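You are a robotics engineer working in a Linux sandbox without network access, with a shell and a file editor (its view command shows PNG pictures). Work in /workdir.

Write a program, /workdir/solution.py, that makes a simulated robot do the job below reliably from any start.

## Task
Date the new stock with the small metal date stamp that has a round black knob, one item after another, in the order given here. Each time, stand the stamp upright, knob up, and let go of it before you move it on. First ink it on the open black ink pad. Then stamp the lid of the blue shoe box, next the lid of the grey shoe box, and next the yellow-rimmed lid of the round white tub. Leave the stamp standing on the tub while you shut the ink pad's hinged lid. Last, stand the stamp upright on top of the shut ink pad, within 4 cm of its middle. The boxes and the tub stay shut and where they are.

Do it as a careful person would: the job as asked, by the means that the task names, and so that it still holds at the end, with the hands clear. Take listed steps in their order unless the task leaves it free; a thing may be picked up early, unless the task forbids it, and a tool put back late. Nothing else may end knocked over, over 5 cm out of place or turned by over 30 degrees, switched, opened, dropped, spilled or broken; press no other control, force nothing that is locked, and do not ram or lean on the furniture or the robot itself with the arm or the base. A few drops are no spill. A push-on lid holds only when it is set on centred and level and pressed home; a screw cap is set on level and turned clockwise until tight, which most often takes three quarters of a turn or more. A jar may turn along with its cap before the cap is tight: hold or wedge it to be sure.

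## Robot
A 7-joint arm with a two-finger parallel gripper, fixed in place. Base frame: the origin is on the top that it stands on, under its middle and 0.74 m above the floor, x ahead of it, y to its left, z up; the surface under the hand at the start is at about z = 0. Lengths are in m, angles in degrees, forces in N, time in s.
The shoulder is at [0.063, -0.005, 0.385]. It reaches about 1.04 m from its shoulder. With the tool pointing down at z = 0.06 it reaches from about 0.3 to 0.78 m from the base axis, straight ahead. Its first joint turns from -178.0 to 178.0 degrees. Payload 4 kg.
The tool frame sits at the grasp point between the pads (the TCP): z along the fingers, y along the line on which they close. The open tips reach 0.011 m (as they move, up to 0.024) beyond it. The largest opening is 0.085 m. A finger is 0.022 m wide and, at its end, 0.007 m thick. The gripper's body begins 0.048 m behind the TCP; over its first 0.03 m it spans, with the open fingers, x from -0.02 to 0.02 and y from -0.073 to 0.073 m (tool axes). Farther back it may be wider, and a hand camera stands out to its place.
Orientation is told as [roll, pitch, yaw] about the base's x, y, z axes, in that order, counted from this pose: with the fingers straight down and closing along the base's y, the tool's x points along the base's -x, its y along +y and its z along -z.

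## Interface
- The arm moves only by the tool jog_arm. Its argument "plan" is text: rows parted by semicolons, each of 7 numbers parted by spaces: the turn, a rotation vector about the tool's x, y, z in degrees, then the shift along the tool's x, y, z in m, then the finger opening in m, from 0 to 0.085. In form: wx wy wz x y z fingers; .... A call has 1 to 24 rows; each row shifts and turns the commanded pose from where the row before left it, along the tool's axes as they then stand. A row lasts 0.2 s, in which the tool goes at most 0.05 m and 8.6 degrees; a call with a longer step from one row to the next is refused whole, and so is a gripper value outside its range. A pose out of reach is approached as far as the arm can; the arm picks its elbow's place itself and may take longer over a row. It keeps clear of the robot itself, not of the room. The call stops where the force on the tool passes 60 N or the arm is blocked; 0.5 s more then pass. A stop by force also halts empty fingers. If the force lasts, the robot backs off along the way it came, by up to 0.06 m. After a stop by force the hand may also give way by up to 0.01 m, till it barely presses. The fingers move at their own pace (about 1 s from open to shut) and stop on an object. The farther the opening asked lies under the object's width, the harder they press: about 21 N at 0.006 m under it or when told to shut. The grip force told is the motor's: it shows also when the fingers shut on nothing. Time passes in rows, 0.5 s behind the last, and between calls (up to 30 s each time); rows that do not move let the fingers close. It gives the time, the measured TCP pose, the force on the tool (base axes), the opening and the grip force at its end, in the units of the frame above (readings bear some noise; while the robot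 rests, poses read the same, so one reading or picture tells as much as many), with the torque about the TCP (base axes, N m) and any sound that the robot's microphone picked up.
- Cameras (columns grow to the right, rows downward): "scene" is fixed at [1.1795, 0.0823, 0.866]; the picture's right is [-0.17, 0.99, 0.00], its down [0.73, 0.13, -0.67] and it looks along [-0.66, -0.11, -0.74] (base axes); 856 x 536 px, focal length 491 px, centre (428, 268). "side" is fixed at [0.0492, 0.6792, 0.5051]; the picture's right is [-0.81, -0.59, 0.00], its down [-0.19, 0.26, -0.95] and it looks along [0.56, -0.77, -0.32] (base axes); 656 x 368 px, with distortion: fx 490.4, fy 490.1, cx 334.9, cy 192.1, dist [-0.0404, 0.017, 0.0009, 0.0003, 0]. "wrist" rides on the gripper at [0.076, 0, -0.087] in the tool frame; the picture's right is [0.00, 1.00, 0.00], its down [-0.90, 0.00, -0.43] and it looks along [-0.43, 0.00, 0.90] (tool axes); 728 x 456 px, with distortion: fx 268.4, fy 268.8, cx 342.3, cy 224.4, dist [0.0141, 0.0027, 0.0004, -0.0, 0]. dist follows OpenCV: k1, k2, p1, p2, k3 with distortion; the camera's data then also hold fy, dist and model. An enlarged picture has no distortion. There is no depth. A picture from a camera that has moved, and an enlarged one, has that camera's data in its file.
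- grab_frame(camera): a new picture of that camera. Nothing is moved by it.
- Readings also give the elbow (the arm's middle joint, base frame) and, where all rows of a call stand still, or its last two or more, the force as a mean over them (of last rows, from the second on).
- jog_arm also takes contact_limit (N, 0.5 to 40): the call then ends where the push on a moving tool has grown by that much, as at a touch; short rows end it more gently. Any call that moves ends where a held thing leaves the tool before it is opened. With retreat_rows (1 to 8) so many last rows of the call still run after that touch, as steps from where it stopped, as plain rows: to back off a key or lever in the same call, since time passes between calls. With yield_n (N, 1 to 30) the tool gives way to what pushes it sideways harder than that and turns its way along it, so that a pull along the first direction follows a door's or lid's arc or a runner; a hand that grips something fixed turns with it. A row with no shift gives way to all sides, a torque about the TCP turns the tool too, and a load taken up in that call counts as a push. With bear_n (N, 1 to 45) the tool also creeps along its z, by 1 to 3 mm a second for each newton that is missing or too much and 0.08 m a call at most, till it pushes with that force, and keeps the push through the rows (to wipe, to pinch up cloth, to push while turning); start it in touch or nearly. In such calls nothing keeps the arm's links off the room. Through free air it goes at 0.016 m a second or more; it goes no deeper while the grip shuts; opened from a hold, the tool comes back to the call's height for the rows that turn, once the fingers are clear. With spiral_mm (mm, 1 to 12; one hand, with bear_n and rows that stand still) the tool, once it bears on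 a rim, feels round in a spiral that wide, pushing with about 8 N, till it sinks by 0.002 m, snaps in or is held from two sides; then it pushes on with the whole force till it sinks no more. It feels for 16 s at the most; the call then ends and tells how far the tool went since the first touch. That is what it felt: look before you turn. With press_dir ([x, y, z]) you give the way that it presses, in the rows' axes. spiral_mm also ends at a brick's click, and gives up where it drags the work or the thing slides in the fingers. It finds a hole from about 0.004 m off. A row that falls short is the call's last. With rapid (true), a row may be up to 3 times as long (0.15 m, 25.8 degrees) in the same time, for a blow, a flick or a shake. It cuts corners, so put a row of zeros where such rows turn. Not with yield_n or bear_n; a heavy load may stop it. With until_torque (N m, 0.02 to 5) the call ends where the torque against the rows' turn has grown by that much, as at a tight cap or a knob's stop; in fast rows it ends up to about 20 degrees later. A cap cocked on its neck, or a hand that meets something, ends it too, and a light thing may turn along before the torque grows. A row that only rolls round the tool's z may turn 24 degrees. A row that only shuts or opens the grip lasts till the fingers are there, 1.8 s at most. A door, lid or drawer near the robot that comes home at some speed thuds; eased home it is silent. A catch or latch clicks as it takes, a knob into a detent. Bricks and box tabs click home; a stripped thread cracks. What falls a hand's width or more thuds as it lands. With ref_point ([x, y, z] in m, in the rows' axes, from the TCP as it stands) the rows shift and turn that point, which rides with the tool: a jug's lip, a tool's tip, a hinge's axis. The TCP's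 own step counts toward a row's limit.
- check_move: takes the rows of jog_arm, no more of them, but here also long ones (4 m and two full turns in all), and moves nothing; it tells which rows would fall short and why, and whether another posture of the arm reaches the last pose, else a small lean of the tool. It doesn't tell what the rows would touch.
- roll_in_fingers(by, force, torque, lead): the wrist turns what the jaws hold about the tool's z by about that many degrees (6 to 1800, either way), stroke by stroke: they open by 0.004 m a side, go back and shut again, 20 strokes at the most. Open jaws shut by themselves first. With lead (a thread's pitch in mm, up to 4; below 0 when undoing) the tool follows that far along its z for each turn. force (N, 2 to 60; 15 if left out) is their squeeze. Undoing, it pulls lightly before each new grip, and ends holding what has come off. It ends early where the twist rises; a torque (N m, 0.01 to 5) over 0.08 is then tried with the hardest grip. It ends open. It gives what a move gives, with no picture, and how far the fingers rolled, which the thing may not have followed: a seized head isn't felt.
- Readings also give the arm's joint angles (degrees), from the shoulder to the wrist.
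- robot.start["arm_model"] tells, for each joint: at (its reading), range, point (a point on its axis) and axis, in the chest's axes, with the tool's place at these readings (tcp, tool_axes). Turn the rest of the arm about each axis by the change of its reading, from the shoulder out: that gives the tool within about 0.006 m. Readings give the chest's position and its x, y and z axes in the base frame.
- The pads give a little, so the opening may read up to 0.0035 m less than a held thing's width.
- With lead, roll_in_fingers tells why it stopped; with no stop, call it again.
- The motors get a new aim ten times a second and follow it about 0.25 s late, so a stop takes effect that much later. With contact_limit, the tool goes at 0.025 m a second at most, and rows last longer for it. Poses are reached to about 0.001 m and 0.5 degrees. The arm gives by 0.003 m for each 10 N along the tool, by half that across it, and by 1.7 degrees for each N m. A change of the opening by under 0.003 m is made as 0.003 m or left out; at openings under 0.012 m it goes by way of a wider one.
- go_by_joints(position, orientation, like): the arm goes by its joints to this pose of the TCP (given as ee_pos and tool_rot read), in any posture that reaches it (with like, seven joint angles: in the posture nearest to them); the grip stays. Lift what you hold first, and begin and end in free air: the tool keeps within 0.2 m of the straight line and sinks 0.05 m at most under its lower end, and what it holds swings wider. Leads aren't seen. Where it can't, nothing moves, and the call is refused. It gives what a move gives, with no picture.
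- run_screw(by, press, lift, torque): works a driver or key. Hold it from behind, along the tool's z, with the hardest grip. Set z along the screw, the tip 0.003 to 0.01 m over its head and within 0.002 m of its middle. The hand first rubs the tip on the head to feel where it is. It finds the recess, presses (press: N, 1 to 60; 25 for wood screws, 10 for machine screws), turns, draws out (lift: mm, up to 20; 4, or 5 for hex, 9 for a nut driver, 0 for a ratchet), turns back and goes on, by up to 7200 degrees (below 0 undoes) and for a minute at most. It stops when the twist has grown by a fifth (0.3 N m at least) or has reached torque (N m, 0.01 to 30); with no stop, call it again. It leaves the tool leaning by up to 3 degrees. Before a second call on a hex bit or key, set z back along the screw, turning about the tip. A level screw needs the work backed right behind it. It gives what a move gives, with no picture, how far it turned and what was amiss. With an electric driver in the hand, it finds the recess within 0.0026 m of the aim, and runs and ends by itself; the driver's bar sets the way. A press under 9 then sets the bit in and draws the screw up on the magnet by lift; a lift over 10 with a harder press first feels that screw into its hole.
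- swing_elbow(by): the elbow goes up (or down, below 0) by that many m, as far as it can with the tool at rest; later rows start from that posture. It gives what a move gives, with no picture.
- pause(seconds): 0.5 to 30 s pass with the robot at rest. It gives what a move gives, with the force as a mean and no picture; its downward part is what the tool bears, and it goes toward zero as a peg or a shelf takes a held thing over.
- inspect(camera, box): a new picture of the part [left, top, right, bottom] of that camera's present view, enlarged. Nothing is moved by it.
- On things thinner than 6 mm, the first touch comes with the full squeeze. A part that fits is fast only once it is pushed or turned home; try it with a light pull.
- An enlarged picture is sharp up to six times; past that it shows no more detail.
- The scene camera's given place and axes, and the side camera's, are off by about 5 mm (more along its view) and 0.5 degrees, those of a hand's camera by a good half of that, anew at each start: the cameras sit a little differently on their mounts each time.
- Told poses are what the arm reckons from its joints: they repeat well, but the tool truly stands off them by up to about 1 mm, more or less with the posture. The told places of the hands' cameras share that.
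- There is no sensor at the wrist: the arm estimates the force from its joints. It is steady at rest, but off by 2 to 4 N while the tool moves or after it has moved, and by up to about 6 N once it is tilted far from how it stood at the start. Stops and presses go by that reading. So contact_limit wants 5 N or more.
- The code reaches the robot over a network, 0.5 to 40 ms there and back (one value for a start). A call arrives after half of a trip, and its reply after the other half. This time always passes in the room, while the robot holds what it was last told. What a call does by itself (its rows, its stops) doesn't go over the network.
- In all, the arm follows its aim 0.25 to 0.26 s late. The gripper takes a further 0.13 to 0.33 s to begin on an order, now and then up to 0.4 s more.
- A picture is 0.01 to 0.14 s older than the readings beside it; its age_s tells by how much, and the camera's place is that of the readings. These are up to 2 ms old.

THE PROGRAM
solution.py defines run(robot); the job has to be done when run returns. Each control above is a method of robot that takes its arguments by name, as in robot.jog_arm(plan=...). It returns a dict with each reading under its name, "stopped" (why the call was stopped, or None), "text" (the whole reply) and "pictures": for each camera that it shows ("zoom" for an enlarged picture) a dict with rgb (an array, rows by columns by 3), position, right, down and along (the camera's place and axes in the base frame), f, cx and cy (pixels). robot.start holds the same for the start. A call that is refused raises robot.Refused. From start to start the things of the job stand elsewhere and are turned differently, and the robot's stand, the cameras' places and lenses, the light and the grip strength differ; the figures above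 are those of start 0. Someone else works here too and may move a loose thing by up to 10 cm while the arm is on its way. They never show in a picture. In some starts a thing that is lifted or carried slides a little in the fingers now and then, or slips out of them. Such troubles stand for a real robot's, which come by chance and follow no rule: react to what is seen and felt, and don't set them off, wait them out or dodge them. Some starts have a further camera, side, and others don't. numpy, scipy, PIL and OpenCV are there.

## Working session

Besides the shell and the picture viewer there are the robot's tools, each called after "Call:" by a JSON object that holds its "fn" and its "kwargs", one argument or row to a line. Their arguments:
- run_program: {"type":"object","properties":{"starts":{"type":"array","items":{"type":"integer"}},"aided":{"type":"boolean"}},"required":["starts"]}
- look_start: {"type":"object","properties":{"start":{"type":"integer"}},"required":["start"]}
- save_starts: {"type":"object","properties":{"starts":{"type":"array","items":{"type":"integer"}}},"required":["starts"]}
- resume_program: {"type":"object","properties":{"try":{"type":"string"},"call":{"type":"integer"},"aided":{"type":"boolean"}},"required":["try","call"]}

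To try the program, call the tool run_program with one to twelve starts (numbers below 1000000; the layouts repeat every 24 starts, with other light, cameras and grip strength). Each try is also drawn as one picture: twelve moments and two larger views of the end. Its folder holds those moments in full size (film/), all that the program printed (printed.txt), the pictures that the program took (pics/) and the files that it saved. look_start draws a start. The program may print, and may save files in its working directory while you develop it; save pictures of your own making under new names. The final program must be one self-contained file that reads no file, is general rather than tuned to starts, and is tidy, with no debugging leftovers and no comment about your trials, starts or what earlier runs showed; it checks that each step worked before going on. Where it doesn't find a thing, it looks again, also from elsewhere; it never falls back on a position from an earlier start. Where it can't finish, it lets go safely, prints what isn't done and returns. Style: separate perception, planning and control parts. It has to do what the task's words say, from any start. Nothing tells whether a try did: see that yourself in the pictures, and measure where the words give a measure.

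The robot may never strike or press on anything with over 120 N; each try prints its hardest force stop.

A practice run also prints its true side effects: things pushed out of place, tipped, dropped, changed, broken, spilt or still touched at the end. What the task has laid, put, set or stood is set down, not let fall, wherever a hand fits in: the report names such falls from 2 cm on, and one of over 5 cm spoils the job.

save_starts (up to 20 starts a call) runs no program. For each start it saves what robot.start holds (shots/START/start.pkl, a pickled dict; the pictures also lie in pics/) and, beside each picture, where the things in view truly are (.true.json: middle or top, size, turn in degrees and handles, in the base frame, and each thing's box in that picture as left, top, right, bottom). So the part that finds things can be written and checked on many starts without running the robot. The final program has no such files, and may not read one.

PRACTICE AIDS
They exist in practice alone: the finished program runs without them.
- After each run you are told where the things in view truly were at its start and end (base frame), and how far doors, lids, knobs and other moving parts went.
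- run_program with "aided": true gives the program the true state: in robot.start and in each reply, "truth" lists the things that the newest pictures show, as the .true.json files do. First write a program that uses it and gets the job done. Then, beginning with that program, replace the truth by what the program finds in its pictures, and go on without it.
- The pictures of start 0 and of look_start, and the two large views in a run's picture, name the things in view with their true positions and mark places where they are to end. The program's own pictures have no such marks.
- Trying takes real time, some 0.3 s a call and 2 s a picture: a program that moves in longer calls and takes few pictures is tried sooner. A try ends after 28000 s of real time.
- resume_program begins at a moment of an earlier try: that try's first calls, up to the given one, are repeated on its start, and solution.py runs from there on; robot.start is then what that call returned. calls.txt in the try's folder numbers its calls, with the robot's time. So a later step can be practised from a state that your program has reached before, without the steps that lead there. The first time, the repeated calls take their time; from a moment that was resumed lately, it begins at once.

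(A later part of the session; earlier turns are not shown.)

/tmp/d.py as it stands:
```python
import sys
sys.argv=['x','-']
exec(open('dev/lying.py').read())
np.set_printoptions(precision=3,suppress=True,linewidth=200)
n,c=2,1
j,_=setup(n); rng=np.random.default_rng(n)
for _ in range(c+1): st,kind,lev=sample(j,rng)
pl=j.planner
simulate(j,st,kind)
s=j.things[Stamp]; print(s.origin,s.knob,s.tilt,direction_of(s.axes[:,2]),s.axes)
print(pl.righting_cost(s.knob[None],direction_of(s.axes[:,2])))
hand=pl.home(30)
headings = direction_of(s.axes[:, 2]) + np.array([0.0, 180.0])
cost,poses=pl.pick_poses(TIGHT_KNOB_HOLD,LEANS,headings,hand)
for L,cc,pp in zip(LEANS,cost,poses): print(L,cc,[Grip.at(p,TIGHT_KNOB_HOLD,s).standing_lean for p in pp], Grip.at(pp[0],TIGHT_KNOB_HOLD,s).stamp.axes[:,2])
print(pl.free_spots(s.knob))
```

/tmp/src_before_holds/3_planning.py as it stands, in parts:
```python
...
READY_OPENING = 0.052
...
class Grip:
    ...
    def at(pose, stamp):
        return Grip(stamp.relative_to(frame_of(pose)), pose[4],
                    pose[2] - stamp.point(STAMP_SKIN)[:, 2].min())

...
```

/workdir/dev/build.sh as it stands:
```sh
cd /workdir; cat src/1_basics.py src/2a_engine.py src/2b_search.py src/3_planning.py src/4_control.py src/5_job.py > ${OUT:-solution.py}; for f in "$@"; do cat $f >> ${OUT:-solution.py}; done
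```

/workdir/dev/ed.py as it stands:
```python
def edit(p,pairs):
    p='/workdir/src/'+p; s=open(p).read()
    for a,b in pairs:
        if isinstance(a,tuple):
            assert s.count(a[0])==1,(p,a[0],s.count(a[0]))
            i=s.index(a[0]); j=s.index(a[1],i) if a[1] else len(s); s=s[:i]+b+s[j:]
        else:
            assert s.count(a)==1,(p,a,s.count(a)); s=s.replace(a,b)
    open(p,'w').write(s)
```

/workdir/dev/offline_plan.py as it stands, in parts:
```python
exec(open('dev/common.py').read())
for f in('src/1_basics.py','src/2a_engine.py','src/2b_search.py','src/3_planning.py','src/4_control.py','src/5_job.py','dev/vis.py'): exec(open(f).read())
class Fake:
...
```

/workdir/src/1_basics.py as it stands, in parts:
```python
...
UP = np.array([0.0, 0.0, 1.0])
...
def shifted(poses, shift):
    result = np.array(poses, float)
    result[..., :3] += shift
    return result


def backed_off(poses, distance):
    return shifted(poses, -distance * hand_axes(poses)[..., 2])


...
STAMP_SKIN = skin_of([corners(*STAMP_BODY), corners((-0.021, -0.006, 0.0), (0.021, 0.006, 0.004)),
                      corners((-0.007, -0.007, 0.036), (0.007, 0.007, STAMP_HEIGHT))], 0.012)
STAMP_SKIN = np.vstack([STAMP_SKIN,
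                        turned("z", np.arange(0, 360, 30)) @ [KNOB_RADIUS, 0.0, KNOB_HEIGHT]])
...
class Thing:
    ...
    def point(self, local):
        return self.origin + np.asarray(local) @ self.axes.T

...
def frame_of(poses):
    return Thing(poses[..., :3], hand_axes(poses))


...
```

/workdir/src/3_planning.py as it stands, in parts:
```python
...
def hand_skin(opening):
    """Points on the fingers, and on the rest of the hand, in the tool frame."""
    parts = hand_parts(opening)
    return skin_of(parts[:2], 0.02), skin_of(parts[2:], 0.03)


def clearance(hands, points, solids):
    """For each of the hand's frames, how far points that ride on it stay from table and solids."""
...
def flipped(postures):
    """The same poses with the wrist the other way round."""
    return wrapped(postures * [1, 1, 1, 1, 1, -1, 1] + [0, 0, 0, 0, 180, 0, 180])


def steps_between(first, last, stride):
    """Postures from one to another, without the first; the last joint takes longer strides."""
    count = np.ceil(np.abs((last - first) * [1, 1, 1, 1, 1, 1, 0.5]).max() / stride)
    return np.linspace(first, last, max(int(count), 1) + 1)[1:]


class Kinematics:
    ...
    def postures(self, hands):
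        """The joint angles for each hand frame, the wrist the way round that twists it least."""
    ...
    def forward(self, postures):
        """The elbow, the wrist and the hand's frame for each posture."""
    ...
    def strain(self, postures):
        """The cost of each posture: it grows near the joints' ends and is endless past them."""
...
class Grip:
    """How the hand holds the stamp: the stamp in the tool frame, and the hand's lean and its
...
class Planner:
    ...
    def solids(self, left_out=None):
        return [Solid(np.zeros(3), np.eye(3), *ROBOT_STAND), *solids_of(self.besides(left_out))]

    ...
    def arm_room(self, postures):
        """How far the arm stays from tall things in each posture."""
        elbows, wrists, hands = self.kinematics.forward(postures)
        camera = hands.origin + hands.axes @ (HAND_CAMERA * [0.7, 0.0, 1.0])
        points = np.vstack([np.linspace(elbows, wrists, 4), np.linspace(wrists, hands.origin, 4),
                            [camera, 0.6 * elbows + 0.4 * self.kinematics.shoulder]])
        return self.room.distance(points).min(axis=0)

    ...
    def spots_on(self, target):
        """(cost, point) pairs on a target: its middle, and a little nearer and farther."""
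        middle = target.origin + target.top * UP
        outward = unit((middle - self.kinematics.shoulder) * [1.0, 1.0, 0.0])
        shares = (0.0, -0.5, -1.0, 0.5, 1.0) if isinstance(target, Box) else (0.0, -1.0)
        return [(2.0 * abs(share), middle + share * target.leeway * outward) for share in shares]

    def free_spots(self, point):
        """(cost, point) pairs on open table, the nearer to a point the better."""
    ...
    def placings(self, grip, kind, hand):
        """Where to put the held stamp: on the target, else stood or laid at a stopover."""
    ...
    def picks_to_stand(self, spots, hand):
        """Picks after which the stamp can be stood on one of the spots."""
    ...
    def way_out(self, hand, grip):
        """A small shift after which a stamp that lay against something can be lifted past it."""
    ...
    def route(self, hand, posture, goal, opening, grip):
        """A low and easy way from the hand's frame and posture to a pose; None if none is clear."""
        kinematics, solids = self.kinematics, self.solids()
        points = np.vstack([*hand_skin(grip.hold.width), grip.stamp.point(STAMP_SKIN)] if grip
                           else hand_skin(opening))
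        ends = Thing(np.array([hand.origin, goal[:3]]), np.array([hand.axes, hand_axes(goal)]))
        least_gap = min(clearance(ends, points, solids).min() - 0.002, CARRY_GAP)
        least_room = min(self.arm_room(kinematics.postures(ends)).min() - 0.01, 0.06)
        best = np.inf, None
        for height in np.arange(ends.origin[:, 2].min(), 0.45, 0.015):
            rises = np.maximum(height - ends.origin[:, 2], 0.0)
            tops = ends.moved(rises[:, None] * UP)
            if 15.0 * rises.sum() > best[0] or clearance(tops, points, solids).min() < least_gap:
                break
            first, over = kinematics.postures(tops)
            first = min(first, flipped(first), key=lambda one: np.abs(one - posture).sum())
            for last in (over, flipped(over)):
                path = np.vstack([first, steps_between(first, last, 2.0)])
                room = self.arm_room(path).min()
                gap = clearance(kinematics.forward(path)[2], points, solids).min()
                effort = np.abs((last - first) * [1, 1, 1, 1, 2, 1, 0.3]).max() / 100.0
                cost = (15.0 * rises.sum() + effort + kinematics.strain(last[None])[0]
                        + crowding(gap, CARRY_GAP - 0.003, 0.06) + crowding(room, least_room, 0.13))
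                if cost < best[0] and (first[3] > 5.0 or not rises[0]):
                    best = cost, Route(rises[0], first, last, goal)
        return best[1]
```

```bash
cd /workdir; cat >> /tmp/d.py <<'EOF'
print('----')
for spots in (pl.spots_on(j.things[kind]),pl.free_spots(s.knob)):
  for m in pl.picks_to_stand(spots,hand):
    r=pl.route(frame_of(hand),j.kinematics.postures(frame_of(hand)),backed_off(m.pose,.1),READY_OPENING,None)
    print(m.pose,j.kinematics.postures(frame_of(m.pose)),r and r.last)
    g=Grip.at(m.pose,m.hold,s)
    for pc in list(pl.placings(g,kind,m.pose))[:12]:
        r=pl.route(frame_of(m.pose),j.kinematics.postures(frame_of(m.pose)),shifted(pc.pose,.02*UP),0.,g)
        print('    ',pc.pose,pc.on_target,bool(r))
EOF
OMP_NUM_THREADS=1 python /tmp/d.py | sed -n '/----/,$p' | head -50
```

```text
----
[  0.36    0.32    0.028  76.857 -10.   ] [50.026 56.503  0.    98.048  7.924 34.648 19.946] [50.922 46.209  0.    94.804  5.852 48.146 21.679]
     [  0.43    0.134   0.192 -81.968  78.   ] True False
     [  0.483   0.151   0.192 -61.968  78.   ] True False
     [ 0.569  0.554  0.072 27.126 78.   ] False False
     [  0.36    0.32    0.028  76.857 -10.   ] False True
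     [  0.58    0.56    0.028 197.126 -10.   ] False False
     [  0.36    0.32    0.028  96.857 -10.   ] False True
[  0.361   0.322   0.028  76.857 -30.   ] [54.634 67.534  0.    75.023 11.943 66.035 14.574] [56.364 60.769  0.    63.647 10.136 84.082 16.879]
     [   0.435    0.133    0.194 -101.968   58.   ] True False
     [  0.43    0.133   0.194 -81.968  58.   ] True False
     [  0.483   0.151   0.194 -61.968  58.   ] True False
     [ 0.572  0.551  0.074 47.126 58.   ] False False
     [ 0.569  0.554  0.074 27.126 58.   ] False False
     [  0.58    0.56    0.028 197.126 -30.   ] False False
     [  0.36    0.32    0.028  86.857 -30.   ] False True
     [  0.58    0.56    0.028 177.126 -30.   ] False False
     [  0.56    0.48    0.028 193.837 -30.   ] False False
[  0.361   0.323   0.028  76.857 -35.   ] [55.474 71.119  0.    68.545 12.577 73.817 14.225] [57.303 66.281  0.    54.486 11.08  92.601 16.731]
     [   0.435    0.133    0.194 -101.968   53.   ] True False
     [  0.487   0.152   0.194 -81.968  53.   ] True False
     [  0.455   0.141   0.194 -61.968  53.   ] True False
     [  0.402   0.124   0.194 -81.968  53.   ] True False
     [ 0.572  0.551  0.074 47.126 53.   ] False False
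     [ 0.569  0.554  0.074 27.126 53.   ] False False
     [ 0.549  0.475  0.074 23.837 53.   ] False False
     [  0.55    0.487   0.074 -36.163  53.   ] False False
     [  0.58    0.56    0.028 197.126 -35.   ] False False
     [  0.36    0.32    0.028  86.857 -35.   ] False True
     [  0.58    0.56    0.028 177.126 -35.   ] False False
     [  0.56    0.48    0.028 193.837 -35.   ] False False
[  0.36    0.321   0.028  76.857 -15.   ] [51.391 58.725  0.    92.669  9.463 42.597 17.707] [52.586 49.865  0.    87.747  7.344 56.333 19.448]
     [  0.43    0.134   0.192 -81.968  73.   ] True False
     [  0.483   0.151   0.192 -61.968  73.   ] True False
     [ 0.57   0.552  0.072 37.126 73.   ] False False
     [  0.58    0.56    0.028 197.126 -15.   ] False False
     [  0.36    0.32    0.028  86.857 -15.   ] False True
     [  0.58    0.56    0.028 177.126 -15.   ] False False
     [  0.56    0.48    0.028 193.837 -15.   ] False False
```

```bash
cd /workdir; cat >> /tmp/d.py <<'EOF'
print('====')
K=j.kinematics
m=pl.picks_to_stand(pl.spots_on(j.things[kind]),hand)[1]; g=Grip.at(m.pose,m.hold,s); pc=next(pl.placings(g,kind,m.pose))
j.things.pop(Stamp)
for pc in list(pl.placings(g,kind,m.pose))[:5]:
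    r=pl.route(frame_of(m.pose),j.kinematics.postures(frame_of(m.pose)),shifted(pc.pose,.02*UP),0.,g); print(pc.pose,r)
print({k.__name__:t.origin for k,t in j.things.items()})
EOF
OMP_NUM_THREADS=1 python /tmp/d.py | sed -n '/====/,$p' | head -50
```

```text
====
[   0.435    0.133    0.194 -101.968   58.   ] Route(rise=np.float64(0.22499999999999992), first=array([54.634, 46.546,  0.   , 72.62 , 10.902, 88.975, 19.287]), last=array([  42.275,   55.043,    0.   ,   76.606,   30.145,   99.327, -153.737]), goal=array([   0.435,    0.133,    0.214, -101.968,   58.   ]))
[  0.43    0.133   0.194 -81.968  58.   ] Route(rise=np.float64(0.22499999999999992), first=array([54.634, 46.546,  0.   , 72.62 , 10.902, 88.975, 19.287]), last=array([  49.696,   48.98 ,    0.   ,   91.928,   39.385,   86.801, -151.848]), goal=array([  0.43 ,   0.133,   0.214, -81.968,  58.   ]))
[  0.483   0.151   0.194 -61.968  58.   ] Route(rise=np.float64(0.22499999999999992), first=array([54.634, 46.546,  0.   , 72.62 , 10.902, 88.975, 19.287]), last=array([  51.892,   46.521,    0.   ,   98.429,   52.966,   76.301, -147.276]), goal=array([  0.483,   0.151,   0.214, -61.968,  58.   ]))
[ 0.572  0.551  0.074 47.126 58.   ] Route(rise=np.float64(0.22499999999999992), first=array([54.634, 46.546,  0.   , 72.62 , 10.902, 88.975, 19.287]), last=array([ 47.126,  46.798,   0.   ,  97.684,   0.   , -22.483,   0.   ]), goal=array([ 0.572,  0.551,  0.094, 47.126, 58.   ]))
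[ 0.569  0.554  0.074 27.126 58.   ] Route(rise=np.float64(0.17999999999999994), first=array([54.634, 49.93 ,  0.   , 74.928, 10.974, 83.388, 18.205]), last=array([ 57.653,  53.824,   0.   ,  92.363, -54.08 , -32.135,  32.101]), goal=array([ 0.569,  0.554,  0.094, 27.126, 58.   ]))
{'BlueBox': array([0.729, 0.418, 0.   ]), 'GreyBox': array([0.432, 0.121, 0.   ]), 'Tub': array([0.702, 0.678, 0.   ]), 'Pad': array([0.438, 0.469, 0.   ])}
```

```bash
cd /workdir; cat >> /tmp/d.py <<'EOF'
print('++++')
j.things[Stamp]=s
m=pl.picks_to_stand(pl.spots_on(j.things[kind]),hand)[0]; g=Grip.at(m.pose,m.hold,s)
j.things.pop(Stamp)
h=shifted(m.pose,pl.way_out(frame_of(m.pose),g)); print(m.pose,h)
for pc in list(pl.placings(g,kind,h))[:5]:
    goal=shifted(pc.pose,.02*UP)
    r=pl.route(frame_of(h),j.kinematics.postures(frame_of(h)),goal,0.,g); print(pc.pose,r)
    first=K.postures(frame_of(h))
    for z in (.2,.25,.3,.35):
        a=K.postures(frame_of(np.r_[h[:2],z,h[3:]])); b=K.postures(frame_of(np.r_[goal[:2],max(z,goal[2]),goal[3:]]))
        pts=np.vstack([*hand_skin(g.hold.width), g.stamp.point(STAMP_SKIN)])
        for last in (b,flipped(b)):
            path=np.vstack([a, steps_between(a, last, 2.0)])
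            print('   ',z,last,K.strain(last[None]),pl.arm_room(path).min(),pl.arm_room(path[[0,-1]]),clearance(K.forward(path)[2], pts, pl.solids()).min())
EOF
OMP_NUM_THREADS=1 python /tmp/d.py | sed -n '/++++/,$p' | head -50
```

```text
++++
[  0.36    0.32    0.028  76.857 -10.   ] [  0.36    0.32    0.033  76.857 -10.   ]
[  0.43    0.134   0.192 -81.968  78.   ] None
    0.2 [  52.905   67.048    0.      83.166 -135.371  -99.346   20.903] [0.537] 0.05830951894845301 [0.064 0.09 ] -0.012257108613331638
    0.2 [  52.905   67.048    0.      83.166   44.629   99.346 -159.097] [1.311] 0.05830951894845301 [0.064 0.09 ] -0.003415611172914154
    0.25 [  52.905   62.551    0.      84.664 -134.983 -101.473   23.052] [0.6] 0.05830951894845301 [0.064 0.09 ] 0.026557994611821734
    0.25 [  52.905   62.551    0.      84.664   45.017  101.473 -156.948] [1.299] 0.05830951894845301 [0.064 0.09 ] 0.03798419821242832
    0.3 [  52.905   56.958    0.      85.65    45.781  104.709 -153.581] [1.37] 0.05656854249492381 [0.064 0.08 ] 0.08718174433172601
    0.3 [  52.905   56.958    0.      85.65  -134.219 -104.709   26.419] [0.778] 0.05656854249492381 [0.064 0.08 ] 0.07885066203300323
    0.35 [  52.905   51.729    0.      85.549   46.927  108.389 -149.558] [1.579] 0.05656854249492381 [0.067 0.07 ] 0.25611556736223495
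    0.35 [  52.905   51.729    0.      85.549 -133.073 -108.389   30.442] [1.101] 0.05656854249492381 [0.067 0.07 ] 0.25248496249225416
[  0.483   0.151   0.192 -61.968  78.   ] None
    0.2 [  56.133   64.624    0.      92.234 -120.358  -89.421   20.286] [0.201] 0.05830951894845301 [0.064 0.08 ] -0.022732121154933768
    0.2 [  56.133   64.624    0.      92.234   59.642   89.421 -159.714] [1.309] 0.05830951894845301 [0.064 0.08 ] -0.003724929387216372
    0.25 [  56.133   59.866    0.      93.726 -120.346  -91.071   23.103] [0.201] 0.053851648071345036 [0.064 0.07 ] 0.021922250290514866
    0.25 [  56.133   59.866    0.      93.726   59.654   91.071 -156.897] [1.197] 0.05830951894845301 [0.064 0.07 ] 0.03768796357851903
    0.3 [  56.133   53.887    0.      94.711 -120.17   -93.589   27.42 ] [0.198] 0.053851648071345036 [0.064 0.06 ] 0.07908011499170306
    0.3 [  56.133   53.887    0.      94.711   59.83    93.589 -152.58 ] [1.036] 0.053851648071345036 [0.064 0.06 ] 0.08637613963487345
    0.35 [  56.133   48.24     0.      94.61  -119.732  -96.461   32.419] [0.191] 0.05 [0.067 0.05 ] 0.2562848599821594
    0.35 [  56.133   48.24     0.      94.61    60.268   96.461 -147.581] [0.864] 0.05 [0.067 0.05 ] 0.2547370641663446
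[ 0.569  0.554  0.072 27.126 78.   ] None
    0.2 [ 60.124  64.955   0.     96.738 -36.744 -62.93   11.076] [0.] 0.05830951894845301 [0.064 0.06 ] 0.017084953035543134
    0.2 [  60.124   64.955    0.      96.738  143.256   62.93  -168.924] [inf] 0.05830951894845301 [0.064 0.06 ] 0.026437732696049984
    0.25 [ 60.124  58.514   0.     98.822 -38.202 -59.472  14.1  ] [0.] 0.05099019513592785 [0.064 0.06 ] 0.06464659322641275
    0.25 [  60.124   58.514    0.      98.822  141.798   59.472 -165.9  ] [inf] 0.05099019513592785 [0.064 0.06 ] 0.08070796531500928
    0.3 [ 60.124  52.273   0.     99.818 -40.323 -55.408  18.039] [0.] 0.044721359549995794 [0.064 0.05 ] 0.16721136654590765
    0.3 [  60.124   52.273    0.      99.818  139.677   55.408 -161.961] [2.025] 0.044721359549995794 [0.064 0.05 ] 0.1314827317784717
    0.35 [ 60.124  46.344   0.     99.715 -43.34  -50.911  23.064] [0.] 0.04 [0.067 0.04 ] 0.2199796398170103
    0.35 [  60.124   46.344    0.      99.715  136.66    50.911 -156.936] [1.741] 0.04 [0.067 0.04 ] 0.27841666364937845
[  0.36    0.32    0.028  76.857 -10.   ] Route(rise=np.float64(0.030000000000000006), first=array([50.026, 52.223,  0.   , 98.571,  7.254, 38.371, 20.78 ]), last=array([50.026, 52.223,  0.   , 98.571,  7.254, 38.371, 20.78 ]), goal=array([  0.36 ,   0.32 ,   0.048,  76.857, -10.   ]))
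    0.2 [50.026 37.426  0.    95.485  5.415 56.15  23.456] [0.] 0.06403124237432849 [0.064 0.064] 0.06308972072034998
    0.2 [  50.026   37.426    0.      95.485 -174.585  -56.15  -156.544] [inf] 0.06403124237432849 [0.064 0.064] 0.05227348352724419
    0.25 [50.026 33.114  0.    92.335  5.021 63.581 24.24 ] [0.] 0.06403124237432849 [0.064 0.064] 0.10796529030689957
    0.25 [  50.026   33.114    0.      92.335 -174.979  -63.581 -155.76 ] [inf] 0.06403124237432849 [0.064 0.064] 0.10169810694190091
    0.3 [50.026 29.551  0.    88.109  4.745 71.342 24.957] [0.] 0.06403124237432849 [0.064 0.064] 0.27176191050481324
    0.3 [  50.026   29.551    0.      88.109 -175.255  -71.342 -155.043] [inf] 0.06403124237432849 [0.064 0.064] 0.2528669457650173
    0.35 [50.026 26.813  0.    82.783  4.574 79.379 25.634] [0.] 0.0670820393249937 [0.067 0.067] 0.32176191050481334
    0.35 [  50.026   26.813    0.      82.783 -175.426  -79.379 -154.366] [inf] 0.0670820393249937 [0.067 0.067] 0.30214829039626506
[  0.58    0.56    0.028 197.126 -10.   ] Route(rise=np.float64(0.10499999999999998), first=array([50.026, 43.644,  0.   , 97.888,  6.095, 47.572, 22.358]), last=array([ 49.27 ,  75.497,   0.   ,  23.108,   5.545,  72.979, 146.622]), goal=array([  0.58 ,   0.56 ,   0.048, 197.126, -10.   ]))
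    0.2 [ 49.27   73.686   0.     15.967   5.355  81.89  147.492] [2.526] 0.0632455532033676 [0.064 0.11 ] 0.05626481968169366
    0.2 [  49.27    73.686    0.      15.967 -174.645  -81.89   -32.508] [inf] 0.0632455532033676 [0.064 0.11 ] 0.06308972072034998
    0.25 [ 49.27   76.676   0.      0.      5.32   94.812 148.697] [inf] 0.06403124237432849 [0.064 0.11 ] 0.10713505399918703
    0.25 [  49.27    76.676    0.       0.    -174.68   -94.812  -31.303] [inf] 0.0632455532033676 [0.064 0.11 ] 0.10796529030689958
    0.3 [ 49.27   72.963   0.      0.      5.36   98.509 149.045] [inf] 0.06403124237432849 [0.064 0.11 ] 0.26706799970684086
    0.3 [  49.27    72.963    0.       0.    -174.64   -98.509  -30.955] [inf] 0.0632455532033676 [0.064 0.11 ] 0.2539952055135586
    0.35 [ 49.27   69.391   0.      0.      5.421 102.065 149.386] [inf] 0.06403124237432849 [0.067 0.1  ] 0.3104415164648447
    0.35 [  49.27    69.391    0.       0.    -174.579 -102.065  -30.614] [inf] 0.0632455532033676 [0.067 0.1  ] 0.30419380094434356
```

```bash
cd /workdir; cat > /tmp/e1.py <<'EOF'
exec(open('/workdir/dev/ed.py').read())
edit('3_planning.py',[('.min() - 0.01, 0.06)','.min() - 0.01, 0.045)')])
EOF
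python /tmp/e1.py; (OMP_NUM_THREADS=1 python dev/offline_plan.py 0 10 > /tmp/p1.txt &  OMP_NUM_THREADS=1 python dev/offline_plan.py 10 20 > /tmp/p2.txt; wait); cat /tmp/p1.txt /tmp/p2.txt
```

```text
0 [2, 13, 4, 7, 3]  P[L-20 40>-20 o0 c0+0] B[L25 20>0 o0 c0+0] G[L35 0>-50 o0 c0+0] T[L35 -50>-30 o0 c0+0] lid(-25,-10) P[L15 -20>-20 o0 c0+0] J4 124 9s
1 [5, 8, 2, 4, 14]  P[L-30 0>-60 o0 c0+0] B[L-35 -50>140 o0 c0+1] G[L25 -20>-60 o0 c1+1] T[L25 -60>-10 o0 c1+0] lid(-89,-10) P[L30 -30>50 o0 c0+0] J4 125 9s
2 [9, 7, 7, 9, 13]  P[L10 90>70 o0 c0+1] B[L25 60>20 o0 c0+0] G[L20 20>-30 o59 c0+0] T[L50 -110>10 o0 c1+0F] lid(58,10) P[L50 10>30 o0 c0+0] J4 126 9s
3 [13, 3, 7, 7, 8]  P[L-20 -60>-60 o0 c0+0] B[L15 -60>-10 o0 c0+0] G[L25 40>-70 o0 c0+1] T[L25 -70>0 o0 c1+0] lid(-48,-10) P[L30 20>70 o0 c0+0] J4 123 10s
4 [9, 8, 9, 16, 2]  P[L-20 -30>-50 o0 c0+0] B[L25 50>10 o0 c0+0] G[L25 10>-39 o0 c0+0] T[L40 -50>0 o0 c0+0] lid(11,0) P[L40 10>20 o0 c0+0] J4 124 11s
5 [9, 4, 6, 5, 1]  P[L-30 0>-130 o0 c0+0] B[L50 50>-10 o0 c0+0F] G[L50 -10>-40 o0 c0+0F] T[L70 -40>0 o0 c0+0] lid(-57,30) P[L65 0>0 o0 c1+0] J4 126 9s
6 [1, 7, 4, 6, 0]  P[L-10 0>10 o0 c0+0] B[L25 40>-50 o0 c0+0] G[L25 -50>-80 o0 c0+1] T[L20 -80>-40 o0 c1+0] lid(-31,0) P[L0 -30>-30 o0 c0+0] J4 122 12s
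7 [15, 6, 14, 19, 18]  P[L25 40>30 o0 c0+0] B[L-10 0>0 o0 c0+0] G[L-20 0>-79 o0 c0+0] T[L-20 -79>-39 o0 c0+0] lid(-110,0) P[L0 -40>-40 o0 c0+0] J4 124 13s
8 [6, 3, 6, 6, 5]  P[L-20 -80>30 o0 c0+0] B[L25 0>0 o0 c0+0] G[L25 10>-60 o0 c0+0] T[L45 -70>0 o0 c1+0] lid(24,-10) P[L40 0>-20 o0 c1+0] J4 133 10s
9 [6, 3, 8, 4, 4]  P[L-15 -70>0 o0 c0+0] B[L20 10>10 o0 c0+0] G[L15 0>-70 o0 c0+0] T[L25 -80>-10 o0 c0+0] lid(-7,0) P[L25 0>10 o0 c0+0] J4 122 10s
10 [4, 6, 3, 4, 4]  P[L-20 -80>-40 o0 c0+0] B[L0 -40>-40 o0 c0+0] G[L-15 -50>-60 o29 c0+1] T[L-15 -60>-49 o0 c1+0] lid(-60,10) P[L5 -39>-40 o0 c0+0] J4 120 11s
11 [8, 7, 3, 6, 4]  P[L-10 -80>-40 o0 c1+0] B[L30 -40>-10 o0 c0+0] G[L35 -30>-60 o0 c0+0] T[L35 -60>-40 o0 c0+0] lid(-41,-10) P[L15 -40>-20 o0 c0+0] J4 123 10s
12 [9, 14, 8, 15, 5]  P[L-20 60>10 o0 c0+0] B[L30 70>0 o0 c0+0] G[L40 -29>-49 o0 c0+0] T[L35 -50>-10 o0 c0+0] lid(8,-10) P[L35 -10>70 o0 c0+0] J4 122 10s
13 [13, 16, 12, 5, 19]  P[L-25 -50>0 o0 c0+0] B[L35 40>0 o0 c0+0] G[L45 -30>-50 o0 c0+0] T[L25 -70>-20 o0 c0+0] lid(8,-10) P[L20 -10>0 o0 c0+0] J4 124 11s
14 [6, 6, 5, 5, 6]  P[L5 -80>-70 o0 c0+0] B[L15 -70>0 o0 c0+0] G[L20 20>-70 o0 c0+0] T[L20 -70>0 o0 c0+0] lid(-8,0) P[L25 10>9 o0 c0+0] J4 123 11s
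15 [7, 3, 5, 3, 4]  P[L-20 -60>-70 o0 c1+0] B[L20 60>-30 o0 c0+0] G[L20 -30>-60 o29 c0+1] T[L20 -60>10 o0 c1+0] lid(17,30) P[L20 29>40 o0 c0+0] J4 122 11s
16 [13, 2, 11, 11, 11]  P[L-30 50>100 o0 c0+0] B[L35 40>0 o0 c0+0F] G[L35 0>-50 o0 c0+0] T[L60 -60>0 o0 c0+0] lid(-7,0) P[L60 0>-20 o0 c0+0] J4 128 10s
17 [11, 15, 9, 7, 2]  P[L-25 80>0 o0 c0+0] B[L20 60>10 o0 c0+0] G[L25 -30>-70 o0 c0+0] T[L30 -70>-10 o0 c1+0] lid(-17,0) P[L30 -10>70 o0 c0+0] J4 123 11s
18 [8, 3, 10, 15, 17]  P[L30 50>50 o0 c0+0] B[L20 59>0 o0 c0+0] G[L30 0>-60 o0 c0+1] T[L30 -60>-10 o0 c1+0] lid(71,10) P[L15 10>30 o0 c0+0] J4 122 10s
19 [11, 8, 12, 2, 1]  P[L10 70>40 o0 c0+0] B[L20 10>-10 o0 c0+0] G[L25 -20>-70 o0 c0+1] T[L35 -70>0 o0 c0+0] lid(-64,0) P[L35 0>-40 o0 c0+0] J4 126 10s
```

```bash
cd /workdir; (OMP_NUM_THREADS=1 python dev/lying.py 0 10 12 > /tmp/l1.txt &  OMP_NUM_THREADS=1 python dev/lying.py 10 20 12 > /tmp/l2.txt; wait); cat /tmp/l1.txt /tmp/l2.txt > /tmp/l.txt; wc -l /tmp/l.txt; grep -v ' ok' /tmp/l.txt; grep -c push /tmp/l.txt; awk '{print $NF}' /tmp/l.txt | sort -n | tail -3
```

```text
240 /tmp/l.txt
5 1 Pad [1.06, 0.08, 0.13] r1.00 dir46 wall9000  push4 push4 push4 push4 push4 push4 push4 LOOP 1s
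9 0 GreyBox [0.6, -0.13, 0.02] r0.56 dir-106 wall0  push4 push4 NOPICK 1s
9 1 Pad [1.01, 0.17, 0.02] r0.97 dir13 wall28  NOPICK 0s
9 2 BlueBox [0.71, -0.01, 0.02] r0.65 dir-167 wall0  NOPICK 0s
16 0 Tub [1.04, 0.07, 0.13] r0.99 dir-27 wall9000  push4 push4 push4 push4 push4 push4 push4 LOOP 2s
23
3s
3s
3s
```

```bash
cd /workdir; cat dev/seed.py; echo "SEED=7" > dev/seed.py; bash dev/build.sh dev/tap.py dev/seed.py dev/drop.py; python -m py_compile solution.py && echo ok
```

```text
SEED=0
ok
```

Call:
{"fn": "run_program", "kwargs": {
  "starts": [15,17,18,19,9,6],
  "aided": true
}}

```text
start 15: the program crashed; ended at 109 s after 63 calls; force stops 0; side effects: dater tipped; picture: runs/013_start15/film.png
truly, at the start (base frame, m): date stamp middle [0.344, 0.103, 0.041], turned -66.0 degrees; ink pad middle [0.667, 0.107, 0.007], turned 86.0 degrees; box lid middle [0.82, -0.136, 0.102], turned 180.0 degrees; box lid middle [0.4, -0.136, 0.102], turned 180.0 degrees; lid middle [0.824, 0.064, 0.106], turned -115.0 degrees; ink pad lid middle [0.613, 0.111, 0.04], turned to 110.1 degrees (shut 0.0, open 180.0); shoe box middle [0.4, -0.136, 0.058], turned 180.0 degrees
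truly, at the end (base frame, m): date stamp middle [0.457, 0.115, 0.024], turned 144.0 degrees; ink pad middle [0.667, 0.107, 0.007], turned 86.0 degrees; box lid middle [0.82, -0.136, 0.102], turned 180.0 degrees; box lid middle [0.4, -0.136, 0.102], turned 180.0 degrees; lid middle [0.824, 0.064, 0.106], turned -114.0 degrees; ink pad lid middle [0.613, 0.111, 0.04], turned to 110.1 degrees (shut 0.0, open 180.0); shoe box middle [0.4, -0.136, 0.058], turned 180.0 degrees; soda crystals tub middle [0.824, 0.064, 0.054], turned -114.0 degrees; shoe box middle [0.82, -0.136, 0.058], turned 180.0 degrees
truly, parts that move: ink pad lid turns from 0 (shut) to 180 (open) degrees: 110.1 at the start, 110.1 to 110.1 on the way, 110.1 at the end
n"](Robot())
  File "solution.py", line 2010, in run
    _run(tap)
    ~~~~^^^^^
  File "solution.py", line 1922, in run
    job.persist(steps[0][1])
    ~~~~~~~~~~~^^^^^^^^^^^^^
  File "solution.py", line 1659, in persist
    if work():
       ~~~~^^
  File "solution.py", line 2033, in work
    done=self.stand_stamp_on(kind)
  File "solution.py", line 1791, in stand_stamp_on
    self.take_stamp(kind)
    ~~~~~~~~~~~~~~~^^^^^^
  File "solution.py", line 1997, in g
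    try: r=f(self,*a,**k)
           ~^^^^^^^^^^^^^
  File "solution.py", line 1808, in take_stamp
    if not self.still_there(Stamp):
           ~~~~~~~~~~~~~~~~^^^^^^^
  File "solution.py", line 1997, in g
    try: r=f(self,*a,**k)
           ~^^^^^^^^^^^^^
  File "solution.py", line 1773, in still_there
    self.locate(kind)
    ~~~~~~~~~~~^^^^^^
  File "solution.py", line 1764, in locate
    if not self.eyes.sight(kind):
           ~~~~~~~~~~~~~~~^^^^^^
  File "solution.py", line 1997, in g
    try: r=f(self,*a,**k)
           ~^^^^^^^^^^^^^
  File "solution.py", line 903, in sight
    fits = [self.measure(known)]
            ~~~~~~~~~~~~^^^^^^^
  File "solution.py", line 1997, in g
    try: r=f(self,*a,**k)
           ~^^^^^^^^^^^^^
  File "solution.py", line 888, in measure
    for rival_score, rival in search(candidate, view, things, near(candidate, 0.12), 2,
                              ~~~~~~^^^^^^^^^^^^^^^^^^^^^^^^^^^^^^^^^^^^^^^^^^^^^^^^^^^
                                     [middle])[:1]:
                                     ^^^^^^^^^
  File "solution.py", line 707, in search
    fits += best_fits(guesses_at(seed, like, view, things), view, looks.slack, others)[:1]
            ~~~~~~~~~^^^^^^^^^^^^^^^^^^^^^^^^^^^^^^^^^^^^^^^^^^^^^^^^^^^^^^^^^^^^^^^^^
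  File "solution.py", line 652, in best_fits
    scores = (Outline(view, meshes_of(guess), others).scores(shifts, grain)
              ~~~~~~~~~~~~~~~~~~~~~~~~~~~~~~~~~~~~~~~~~~~~~~^^^^^^^^^^^^^^^
  File "solution.py", line 505, in scores
    return self.match(pixels, blur) @ weights / (0.75 * seen + 0.25 * self.lengths.sum())
           ~~~~~~~~~~^^^^^^^^^^^^^^
  File "solution.py", line 493, in match
    return (lookup(self.view.edges(blur * self.scale), pixels) * self.facing).real
                   ~~~~~~~~~~~~~~~^^^^^^^^^^^^^^^^^^^
  File "solution.py", line 451, in edges
    blur = 2.0 ** (round(2 * np.log2(max(blur, 0.7))) / 2)
                   ~~~~~^^^^^^^^^^^^^^^^^^^^^^^^^^^^^
ValueError: cannot convert float NaN to integer

start 17: the program ran to its end; ended at 336 s after 202 calls; force stops 0; side effects: dater was dropped, not set down; picture: runs/013_start17/film.png
truly, at the start (base frame, m): date stamp middle [0.384, -0.036, 0.041], turned -93.0 degrees; ink pad middle [0.419, 0.175, 0.007], turned 173.0 degrees; box lid middle [0.82, -0.197, 0.102], turned 180.0 degrees; box lid middle [0.4, -0.197, 0.102], turned 180.0 degrees; lid middle [0.873, 0.212, 0.106], turned -123.0 degrees; ink pad lid middle [0.412, 0.121, 0.04], turned to 110.1 degrees (shut 0.0, open 180.0)
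truly, at the end (base frame, m): date stamp middle [0.419, 0.175, 0.054], turned -64.0 degrees; ink pad middle [0.419, 0.175, 0.007], turned 173.0 degrees; box lid middle [0.82, -0.197, 0.102], turned 180.0 degrees; box lid middle [0.4, -0.197, 0.102], turned 180.0 degrees; lid middle [0.873, 0.212, 0.106], turned -123.0 degrees; ink pad lid middle [0.412, 0.121, 0.04], turned to 110.2 degrees (shut 0.0, open 180.0); soda crystals tub middle [0.873, 0.212, 0.054], turned -123.0 degrees
truly, parts that move: ink pad lid turns from 0 (shut) to 180 (open) degrees: 110.1 at the start, 110.1 to 110.2 on the way, 110.2 at the end
   found Stamp([0.472, -0.156, 0.12] yaw 16 tilt 0 dir 0 ERR [2, -1, 1] tyaw -163.0 ttilt 0) call 36
   OK GreyBox after 48 s call 55
   found Stamp([0.483, -0.022, 0.013] yaw 106 tilt 88 dir 16 ERR [1, 0, 0] tyaw -74.0 ttilt 88) call 77
   OK Pad after 60 s call 102
   found Stamp([0.66, 0.142, 0.024] yaw 55 tilt 90 dir -80 ERR [1, 1, 0] tyaw 100.0 ttilt 90) call 125
   OK Pad after 55 s call 149
   found Stamp([0.669, 0.293, 0.013] yaw -89 tilt 88 dir -179 ERR [1, 3, 0] tyaw -90.0 ttilt 88) call 176
   OK Pad after 65 s call 201
calls 202 pics 47 clock 336.2 cpu 51 {'take_stamp': 8, 'put_stamp': 4, 'push': 0, 'find': 4, 'shut_pad': 0, 'go_home': 1}

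start 18: the program crashed; ended at 453 s after 266 calls; force stops 0; side effects: dater tipped; dater was dropped, not set down; picture: runs/013_start18/film.png
truly, at the start (base frame, m): date stamp middle [0.521, 0.188, 0.041], turned -86.0 degrees; ink pad middle [0.552, 0.084, 0.007], turned 162.0 degrees; box lid middle [0.826, -0.22, 0.102], turned 180.0 degrees; box lid middle [0.406, -0.22, 0.102], turned 180.0 degrees; lid middle [0.816, 0.005, 0.106], turned -87.0 degrees; ink pad lid middle [0.535, 0.032, 0.04], turned to 110.1 degrees (shut 0.0, open 180.0)
truly, at the end (base frame, m): date stamp middle [0.688, 0.08, 0.014], turned 149.0 degrees; ink pad middle [0.552, 0.084, 0.007], turned 162.0 degrees; box lid middle [0.826, -0.22, 0.102], turned 180.0 degrees; box lid middle [0.406, -0.22, 0.102], turned 180.0 degrees; lid middle [0.816, 0.005, 0.106], turned -87.0 degrees; ink pad lid middle [0.535, 0.031, 0.04], turned to 111.6 degrees (shut 0.0, open 180.0); soda crystals tub middle [0.816, 0.005, 0.054], turned -87.0 degrees; shoe box middle [0.826, -0.22, 0.058], turned 180.0 degrees; shoe box middle [0.406, -0.22, 0.058], turned 180.0 degrees
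truly, parts that move: ink pad lid turns from 0 (shut) to 180 (open) degrees: 110.1 at the start, 110.1 to 111.6 on the way, 111.6 at the end
n"](Robot())
  File "solution.py", line 2010, in run
    _run(tap)
    ~~~~^^^^^
  File "solution.py", line 1922, in run
    job.persist(steps[0][1])
    ~~~~~~~~~~~^^^^^^^^^^^^^
  File "solution.py", line 1659, in persist
    if work():
       ~~~~^^
  File "solution.py", line 2033, in work
    done=self.stand_stamp_on(kind)
  File "solution.py", line 1791, in stand_stamp_on
    self.take_stamp(kind)
    ~~~~~~~~~~~~~~~^^^^^^
  File "solution.py", line 1997, in g
    try: r=f(self,*a,**k)
           ~^^^^^^^^^^^^^
  File "solution.py", line 1808, in take_stamp
    if not self.still_there(Stamp):
           ~~~~~~~~~~~~~~~~^^^^^^^
  File "solution.py", line 1997, in g
    try: r=f(self,*a,**k)
           ~^^^^^^^^^^^^^
  File "solution.py", line 1773, in still_there
    self.locate(kind)
    ~~~~~~~~~~~^^^^^^
  File "solution.py", line 1764, in locate
    if not self.eyes.sight(kind):
           ~~~~~~~~~~~~~~~^^^^^^
  File "solution.py", line 1997, in g
    try: r=f(self,*a,**k)
           ~^^^^^^^^^^^^^
  File "solution.py", line 903, in sight
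    fits = [self.measure(known)]
            ~~~~~~~~~~~~^^^^^^^
  File "solution.py", line 1997, in g
    try: r=f(self,*a,**k)
           ~^^^^^^^^^^^^^
  File "solution.py", line 888, in measure
    for rival_score, rival in search(candidate, view, things, near(candidate, 0.12), 2,
                              ~~~~~~^^^^^^^^^^^^^^^^^^^^^^^^^^^^^^^^^^^^^^^^^^^^^^^^^^^
                                     [middle])[:1]:
                                     ^^^^^^^^^
  File "solution.py", line 707, in search
    fits += best_fits(guesses_at(seed, like, view, things), view, looks.slack, others)[:1]
            ~~~~~~~~~^^^^^^^^^^^^^^^^^^^^^^^^^^^^^^^^^^^^^^^^^^^^^^^^^^^^^^^^^^^^^^^^^
  File "solution.py", line 652, in best_fits
    scores = (Outline(view, meshes_of(guess), others).scores(shifts, grain)
              ~~~~~~~~~~~~~~~~~~~~~~~~~~~~~~~~~~~~~~~~~~~~~~^^^^^^^^^^^^^^^
  File "solution.py", line 505, in scores
    return self.match(pixels, blur) @ weights / (0.75 * seen + 0.25 * self.lengths.sum())
           ~~~~~~~~~~^^^^^^^^^^^^^^
  File "solution.py", line 493, in match
    return (lookup(self.view.edges(blur * self.scale), pixels) * self.facing).real
                   ~~~~~~~~~~~~~~~^^^^^^^^^^^^^^^^^^^
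  File "solution.py", line 451, in edges
    blur = 2.0 ** (round(2 * np.log2(max(blur, 0.7))) / 2)
                   ~~~~~^^^^^^^^^^^^^^^^^^^^^^^^^^^^^
ValueError: cannot convert float NaN to integer

start 19: the program ran to its end; ended at 520 s after 315 calls; force stops 0; side effects: dater tipped; dater was dropped, not set down; picture: runs/013_start19/film.png
truly, at the start (base frame, m): date stamp middle [0.407, 0.165, 0.041], turned -111.0 degrees; ink pad middle [0.559, 0.024, 0.007], turned 118.0 degrees; box lid middle [0.82, -0.175, 0.102], turned 180.0 degrees; box lid middle [0.4, -0.175, 0.102], turned 180.0 degrees; lid middle [0.939, 0.041, 0.106], turned -7.0 degrees; ink pad lid middle [0.511, -0.002, 0.04], turned to 110.1 degrees (shut 0.0, open 180.0); shoe box middle [0.4, -0.175, 0.058], turned 180.0 degrees; shoe box middle [0.82, -0.175, 0.058], turned 180.0 degrees
truly, at the end (base frame, m): date stamp middle [0.601, -0.183, 0.014], turned 35.0 degrees; ink pad middle [0.559, 0.024, 0.007], turned 118.0 degrees; box lid middle [0.82, -0.175, 0.102], turned 180.0 degrees; box lid middle [0.397, -0.175, 0.102], turned 180.0 degrees; lid middle [0.939, 0.041, 0.106], turned -7.0 degrees; ink pad lid middle [0.511, -0.002, 0.04], turned to 110.1 degrees (shut 0.0, open 180.0); shoe box middle [0.82, -0.175, 0.058], turned 180.0 degrees; shoe box middle [0.397, -0.175, 0.058], turned 180.0 degrees; soda crystals tub middle [0.939, 0.041, 0.054], turned -7.0 degrees
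truly, parts that move: ink pad lid turns from 0 (shut) to 180 (open) degrees: 110.1 at the start, 110.1 to 110.1 on the way, 110.1 at the end
   found Stamp([0.858, -0.004, 0.0] yaw 19 tilt 0 dir 0 ERR [-1, 0, -1] tyaw -161.0 ttilt 0) call 39
   OK Tub after 68 s call 73
MOVED 135.7 box1 [0.4, -0.175, 0.102] [0.397, -0.175, 0.102] 180.0 180.0
   found Stamp([0.623, -0.25, 0.014] yaw -126 tilt 88 dir 144 ERR [1, 1, 1] tyaw 54.0 ttilt 88) call 99
   found Stamp([0.636, -0.193, 0.013] yaw -121 tilt 88 dir 149 ERR [-1, 1, 0] tyaw 59.0 ttilt 88) call 122
   found Stamp([0.623, -0.237, 0.013] yaw -143 tilt 88 dir 127 ERR [0, 1, 0] tyaw 37.0 ttilt 88) call 144
   found Stamp([0.623, -0.201, 0.013] yaw -147 tilt 88 dir 123 ERR [0, 0, 0] tyaw 33.0 ttilt 88) call 166
   found Stamp([0.622, -0.215, 0.013] yaw -145 tilt 88 dir 125 ERR [0, 0, 0] tyaw 35.0 ttilt 88) call 189
   found Stamp([0.62, -0.234, 0.013] yaw -146 tilt 88 dir 124 ERR [-1, 0, 0] tyaw 35.0 ttilt 88) call 211
   found Stamp([0.628, -0.198, 0.013] yaw -144 tilt 88 dir 126 ERR [0, 0, 0] tyaw 37.0 ttilt 88) call 234
   found Stamp([0.626, -0.218, 0.013] yaw -144 tilt 88 dir 126 ERR [0, 0, 0] tyaw 37.0 ttilt 88) call 257
   found Stamp([0.625, -0.238, 0.013] yaw -143 tilt 88 dir 127 ERR [0, 1, 0] tyaw 38.0 ttilt 88) call 279
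   found Stamp([0.624, -0.204, 0.013] yaw -148 tilt 88 dir 122 ERR [0, 0, 0] tyaw 32.0 ttilt 88) call 301
Not done: drop1, drop2, drop3 (the stamp has left the fingers).
calls 315 pics 82 clock 520.1 cpu 105 {'take_stamp': 14, 'put_stamp': 2, 'push': 10, 'find': 11, 'shut_pad': 0, 'go_home': 1}

start 9: the program ran to its end; ended at 438 s after 275 calls; force stops 0; side effects: dater was dropped, not set down; picture: runs/013_start9/film.png
truly, at the start (base frame, m): date stamp middle [0.356, 0.154, 0.041], turned 137.0 degrees; ink pad middle [0.645, 0.058, 0.007], turned -102.0 degrees; box lid middle [0.82, -0.128, 0.102], turned 180.0 degrees; box lid middle [0.4, -0.128, 0.102], turned 180.0 degrees; lid middle [0.862, 0.121, 0.106], turned 81.0 degrees; ink pad lid middle [0.698, 0.046, 0.04], turned to 110.1 degrees (shut 0.0, open 180.0); shoe box middle [0.4, -0.128, 0.058], turned 180.0 degrees
truly, at the end (base frame, m): date stamp middle [0.897, 0.009, 0.041], turned -4.0 degrees; ink pad middle [0.645, 0.058, 0.007], turned -102.0 degrees; box lid middle [0.82, -0.128, 0.102], turned 180.0 degrees; box lid middle [0.4, -0.128, 0.102], turned 180.0 degrees; lid middle [0.862, 0.121, 0.106], turned 81.0 degrees; ink pad lid middle [0.712, 0.043, 0.026], turned to 141.4 degrees (shut 0.0, open 180.0)
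truly, parts that move: ink pad lid turns from 0 (shut) to 180 (open) degrees: 110.1 at the start, 110.1 to 141.4 on the way, 141.4 at the end
   found Stamp([0.757, 0.086, 0.013] yaw -150 tilt 88 dir 120 ERR [3, 1, 0] tyaw 30.0 ttilt 88) call 39
   OK Tub after 65 s call 64
   found Stamp([0.496, -0.05, 0.12] yaw 153 tilt 0 dir 0 ERR [1, -1, 1] tyaw -28.0 ttilt 0) call 91
   OK Tub after 50 s call 111
   found Stamp([0.899, 0.009, 0.0] yaw 177 tilt 0 dir 0 ERR [2, 0, -1] tyaw -4.0 ttilt 0) call 133
SETBACK 139 231.8 travel_for there is no way to reach it
   found Stamp([0.899, 0.009, 0.0] yaw 177 tilt 0 dir 0 ERR [2, 0, -1] tyaw -4.0 ttilt 0) call 148
SETBACK 154 253.6 travel_for there is no way to reach it
   found Stamp([0.899, 0.009, 0.0] yaw 177 tilt 0 dir 0 ERR [2, 0, -1] tyaw -4.0 ttilt 0) call 163
SETBACK 169 276.0 travel_for there is no way to reach it
   found Stamp([0.899, 0.008, 0.0] yaw 177 tilt 0 dir 0 ERR [2, -1, -1] tyaw -4.0 ttilt 0) call 178
SETBACK 184 298.5 travel_for there is no way to reach it
   found Stamp([0.899, 0.009, 0.0] yaw 177 tilt 0 dir 0 ERR [2, 0, -1] tyaw -4.0 ttilt 0) call 193
SETBACK 199 321.5 travel_for there is no way to reach it
   found Stamp([0.898, 0.009, 0.0] yaw 177 tilt 0 dir 0 ERR [1, 0, -1] tyaw -4.0 ttilt 0) call 208
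SETBACK 214 344.1 travel_for there is no way to reach it
   found Stamp([0.899, 0.008, 0.0] yaw 177 tilt 0 dir 0 ERR [2, -1, -1] tyaw -4.0 ttilt 0) call 223
SETBACK 229 367.6 travel_for there is no way to reach it
   found Stamp([0.899, 0.009, 0.0] yaw 177 tilt 0 dir 0 ERR [2, 0, -1] tyaw -4.0 ttilt 0) call 238
SETBACK 244 390.6 travel_for there is no way to reach it
   found Stamp([0.899, 0.009, 0.0] yaw 177 tilt 0 dir 0 ERR [2, 0, -1] tyaw -4.0 ttilt 0) call 253
SETBACK 259 413.2 travel_for there is no way to reach it
   found Stamp([0.899, 0.009, 0.0] yaw 177 tilt 0 dir 0 ERR [2, 0, -1] tyaw -4.0 ttilt 0) call 268
SETBACK 274 435.7 travel_for there is no way to reach it
Not done: drop2, drop3 (there is no way to reach it).
calls 275 pics 79 clock 437.8 cpu 100 {'take_stamp': 15, 'put_stamp': 2, 'push': 0, 'find': 12, 'shut_pad': 0, 'go_home': 11}

start 6: the program ran to its end; ended at 975 s after 525 calls; force stops 0; side effects: dater was dropped, not set down; picture: runs/013_start6/film.png
truly, at the start (base frame, m): date stamp middle [0.326, 0.24, 0.041], turned -114.0 degrees; ink pad middle [0.52, 0.215, 0.007], turned 164.0 degrees; box lid middle [0.82, -0.047, 0.102], turned 180.0 degrees; box lid middle [0.4, -0.047, 0.102], turned 180.0 degrees; lid middle [0.673, 0.187, 0.106], turned 69.0 degrees; ink pad lid middle [0.505, 0.162, 0.04], turned to 110.1 degrees (shut 0.0, open 180.0)
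truly, at the end (base frame, m): date stamp middle [0.674, 0.186, 0.151], turned 77.0 degrees; ink pad middle [0.518, 0.211, 0.007], turned 162.0 degrees; box lid middle [0.82, -0.049, 0.102], turned -180.0 degrees; box lid middle [0.399, -0.05, 0.102], turned 180.0 degrees; lid middle [0.673, 0.187, 0.106], turned 69.0 degrees; ink pad lid middle [0.496, 0.141, 0.002], turned to 180.0 degrees (shut 0.0, open 180.0); soda crystals tub middle [0.673, 0.187, 0.054], turned 69.0 degrees; shoe box middle [0.399, -0.05, 0.058], turned 180.0 degrees; shoe box middle [0.82, -0.049, 0.058], turned -180.0 degrees
truly, parts that move: ink pad lid turns from 0 (shut) to 180 (open) degrees: 110.1 at the start, 110.1 to 180 on the way, 180 at the end
   found Stamp([0.551, 0.109, 0.024] yaw -11 tilt 90 dir -146 ERR [1, 1, 0] tyaw 26.0 ttilt 90) call 34
   found Stamp([0.377, 0.111, 0.011] yaw 50 tilt 77 dir -40 ERR [2, 3, 6] tyaw 48.0 ttilt 88) call 74
SETBACK 85 176.7 take_stamp the hand was stopped on its way
   found Stamp([0.375, 0.11, 0.013] yaw 50 tilt 88 dir -40 ERR [1, 0, 0] tyaw 50.0 ttilt 88) call 96
   found Stamp([0.415, 0.143, 0.013] yaw 36 tilt 88 dir -54 ERR [1, 0, 0] tyaw 35.0 ttilt 88) call 122
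   OK BlueBox after 282 s call 166
   found Stamp([0.386, 0.28, 0.013] yaw 2 tilt 88 dir -88 ERR [1, 1, 0] tyaw 1.0 ttilt 88) call 195
   OK Tub after 57 s call 218
   found Stamp([0.798, 0.164, 0.013] yaw 15 tilt 88 dir -75 ERR [1, 1, 0] tyaw -165.0 ttilt 88) call 245
   OK BlueBox after 104 s call 295
MOVED 555.5 ink pad [0.52, 0.215, 0.007] [0.519, 0.21, 0.007] 164.0 160.0
   found Stamp([0.551, 0.153, 0.012] yaw 2 tilt 88 dir -88 ERR [1, -2, -6] tyaw 5.0 ttilt 98) call 334
SETBACK 338 609.3 travel_for there is no way to reach it
   found Stamp([0.553, 0.156, 0.012] yaw 1 tilt 94 dir -89 ERR [2, 2, -10] tyaw 5.0 ttilt 98) call 346
SETBACK 350 627.8 travel_for there is no way to reach it
   found Stamp([0.554, 0.115, 0.026] yaw -179 tilt 88 dir 91 ERR [1, 41, 8] tyaw 5.0 ttilt 98) call 392
   found Stamp([0.55, 0.155, 0.012] yaw 2 tilt 91 dir -88 ERR [0, 0, -8] tyaw 5.0 ttilt 98) call 438
SETBACK 442 834.3 travel_for there is no way to reach it
   found Stamp([0.553, 0.156, 0.012] yaw 1 tilt 94 dir -89 ERR [2, 2, -10] tyaw 5.0 ttilt 98) call 450
SETBACK 454 854.0 travel_for there is no way to reach it
   found Stamp([0.551, 0.153, 0.026] yaw 1 tilt 88 dir -89 ERR [0, -2, 9] tyaw 5.0 ttilt 98) call 463
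   OK Tub after 419 s call 522
calls 523 pics 132 clock 975.4 cpu 212 {'take_stamp': 22, 'put_stamp': 7, 'push': 2, 'find': 12, 'shut_pad': 0, 'go_home': 5}
```

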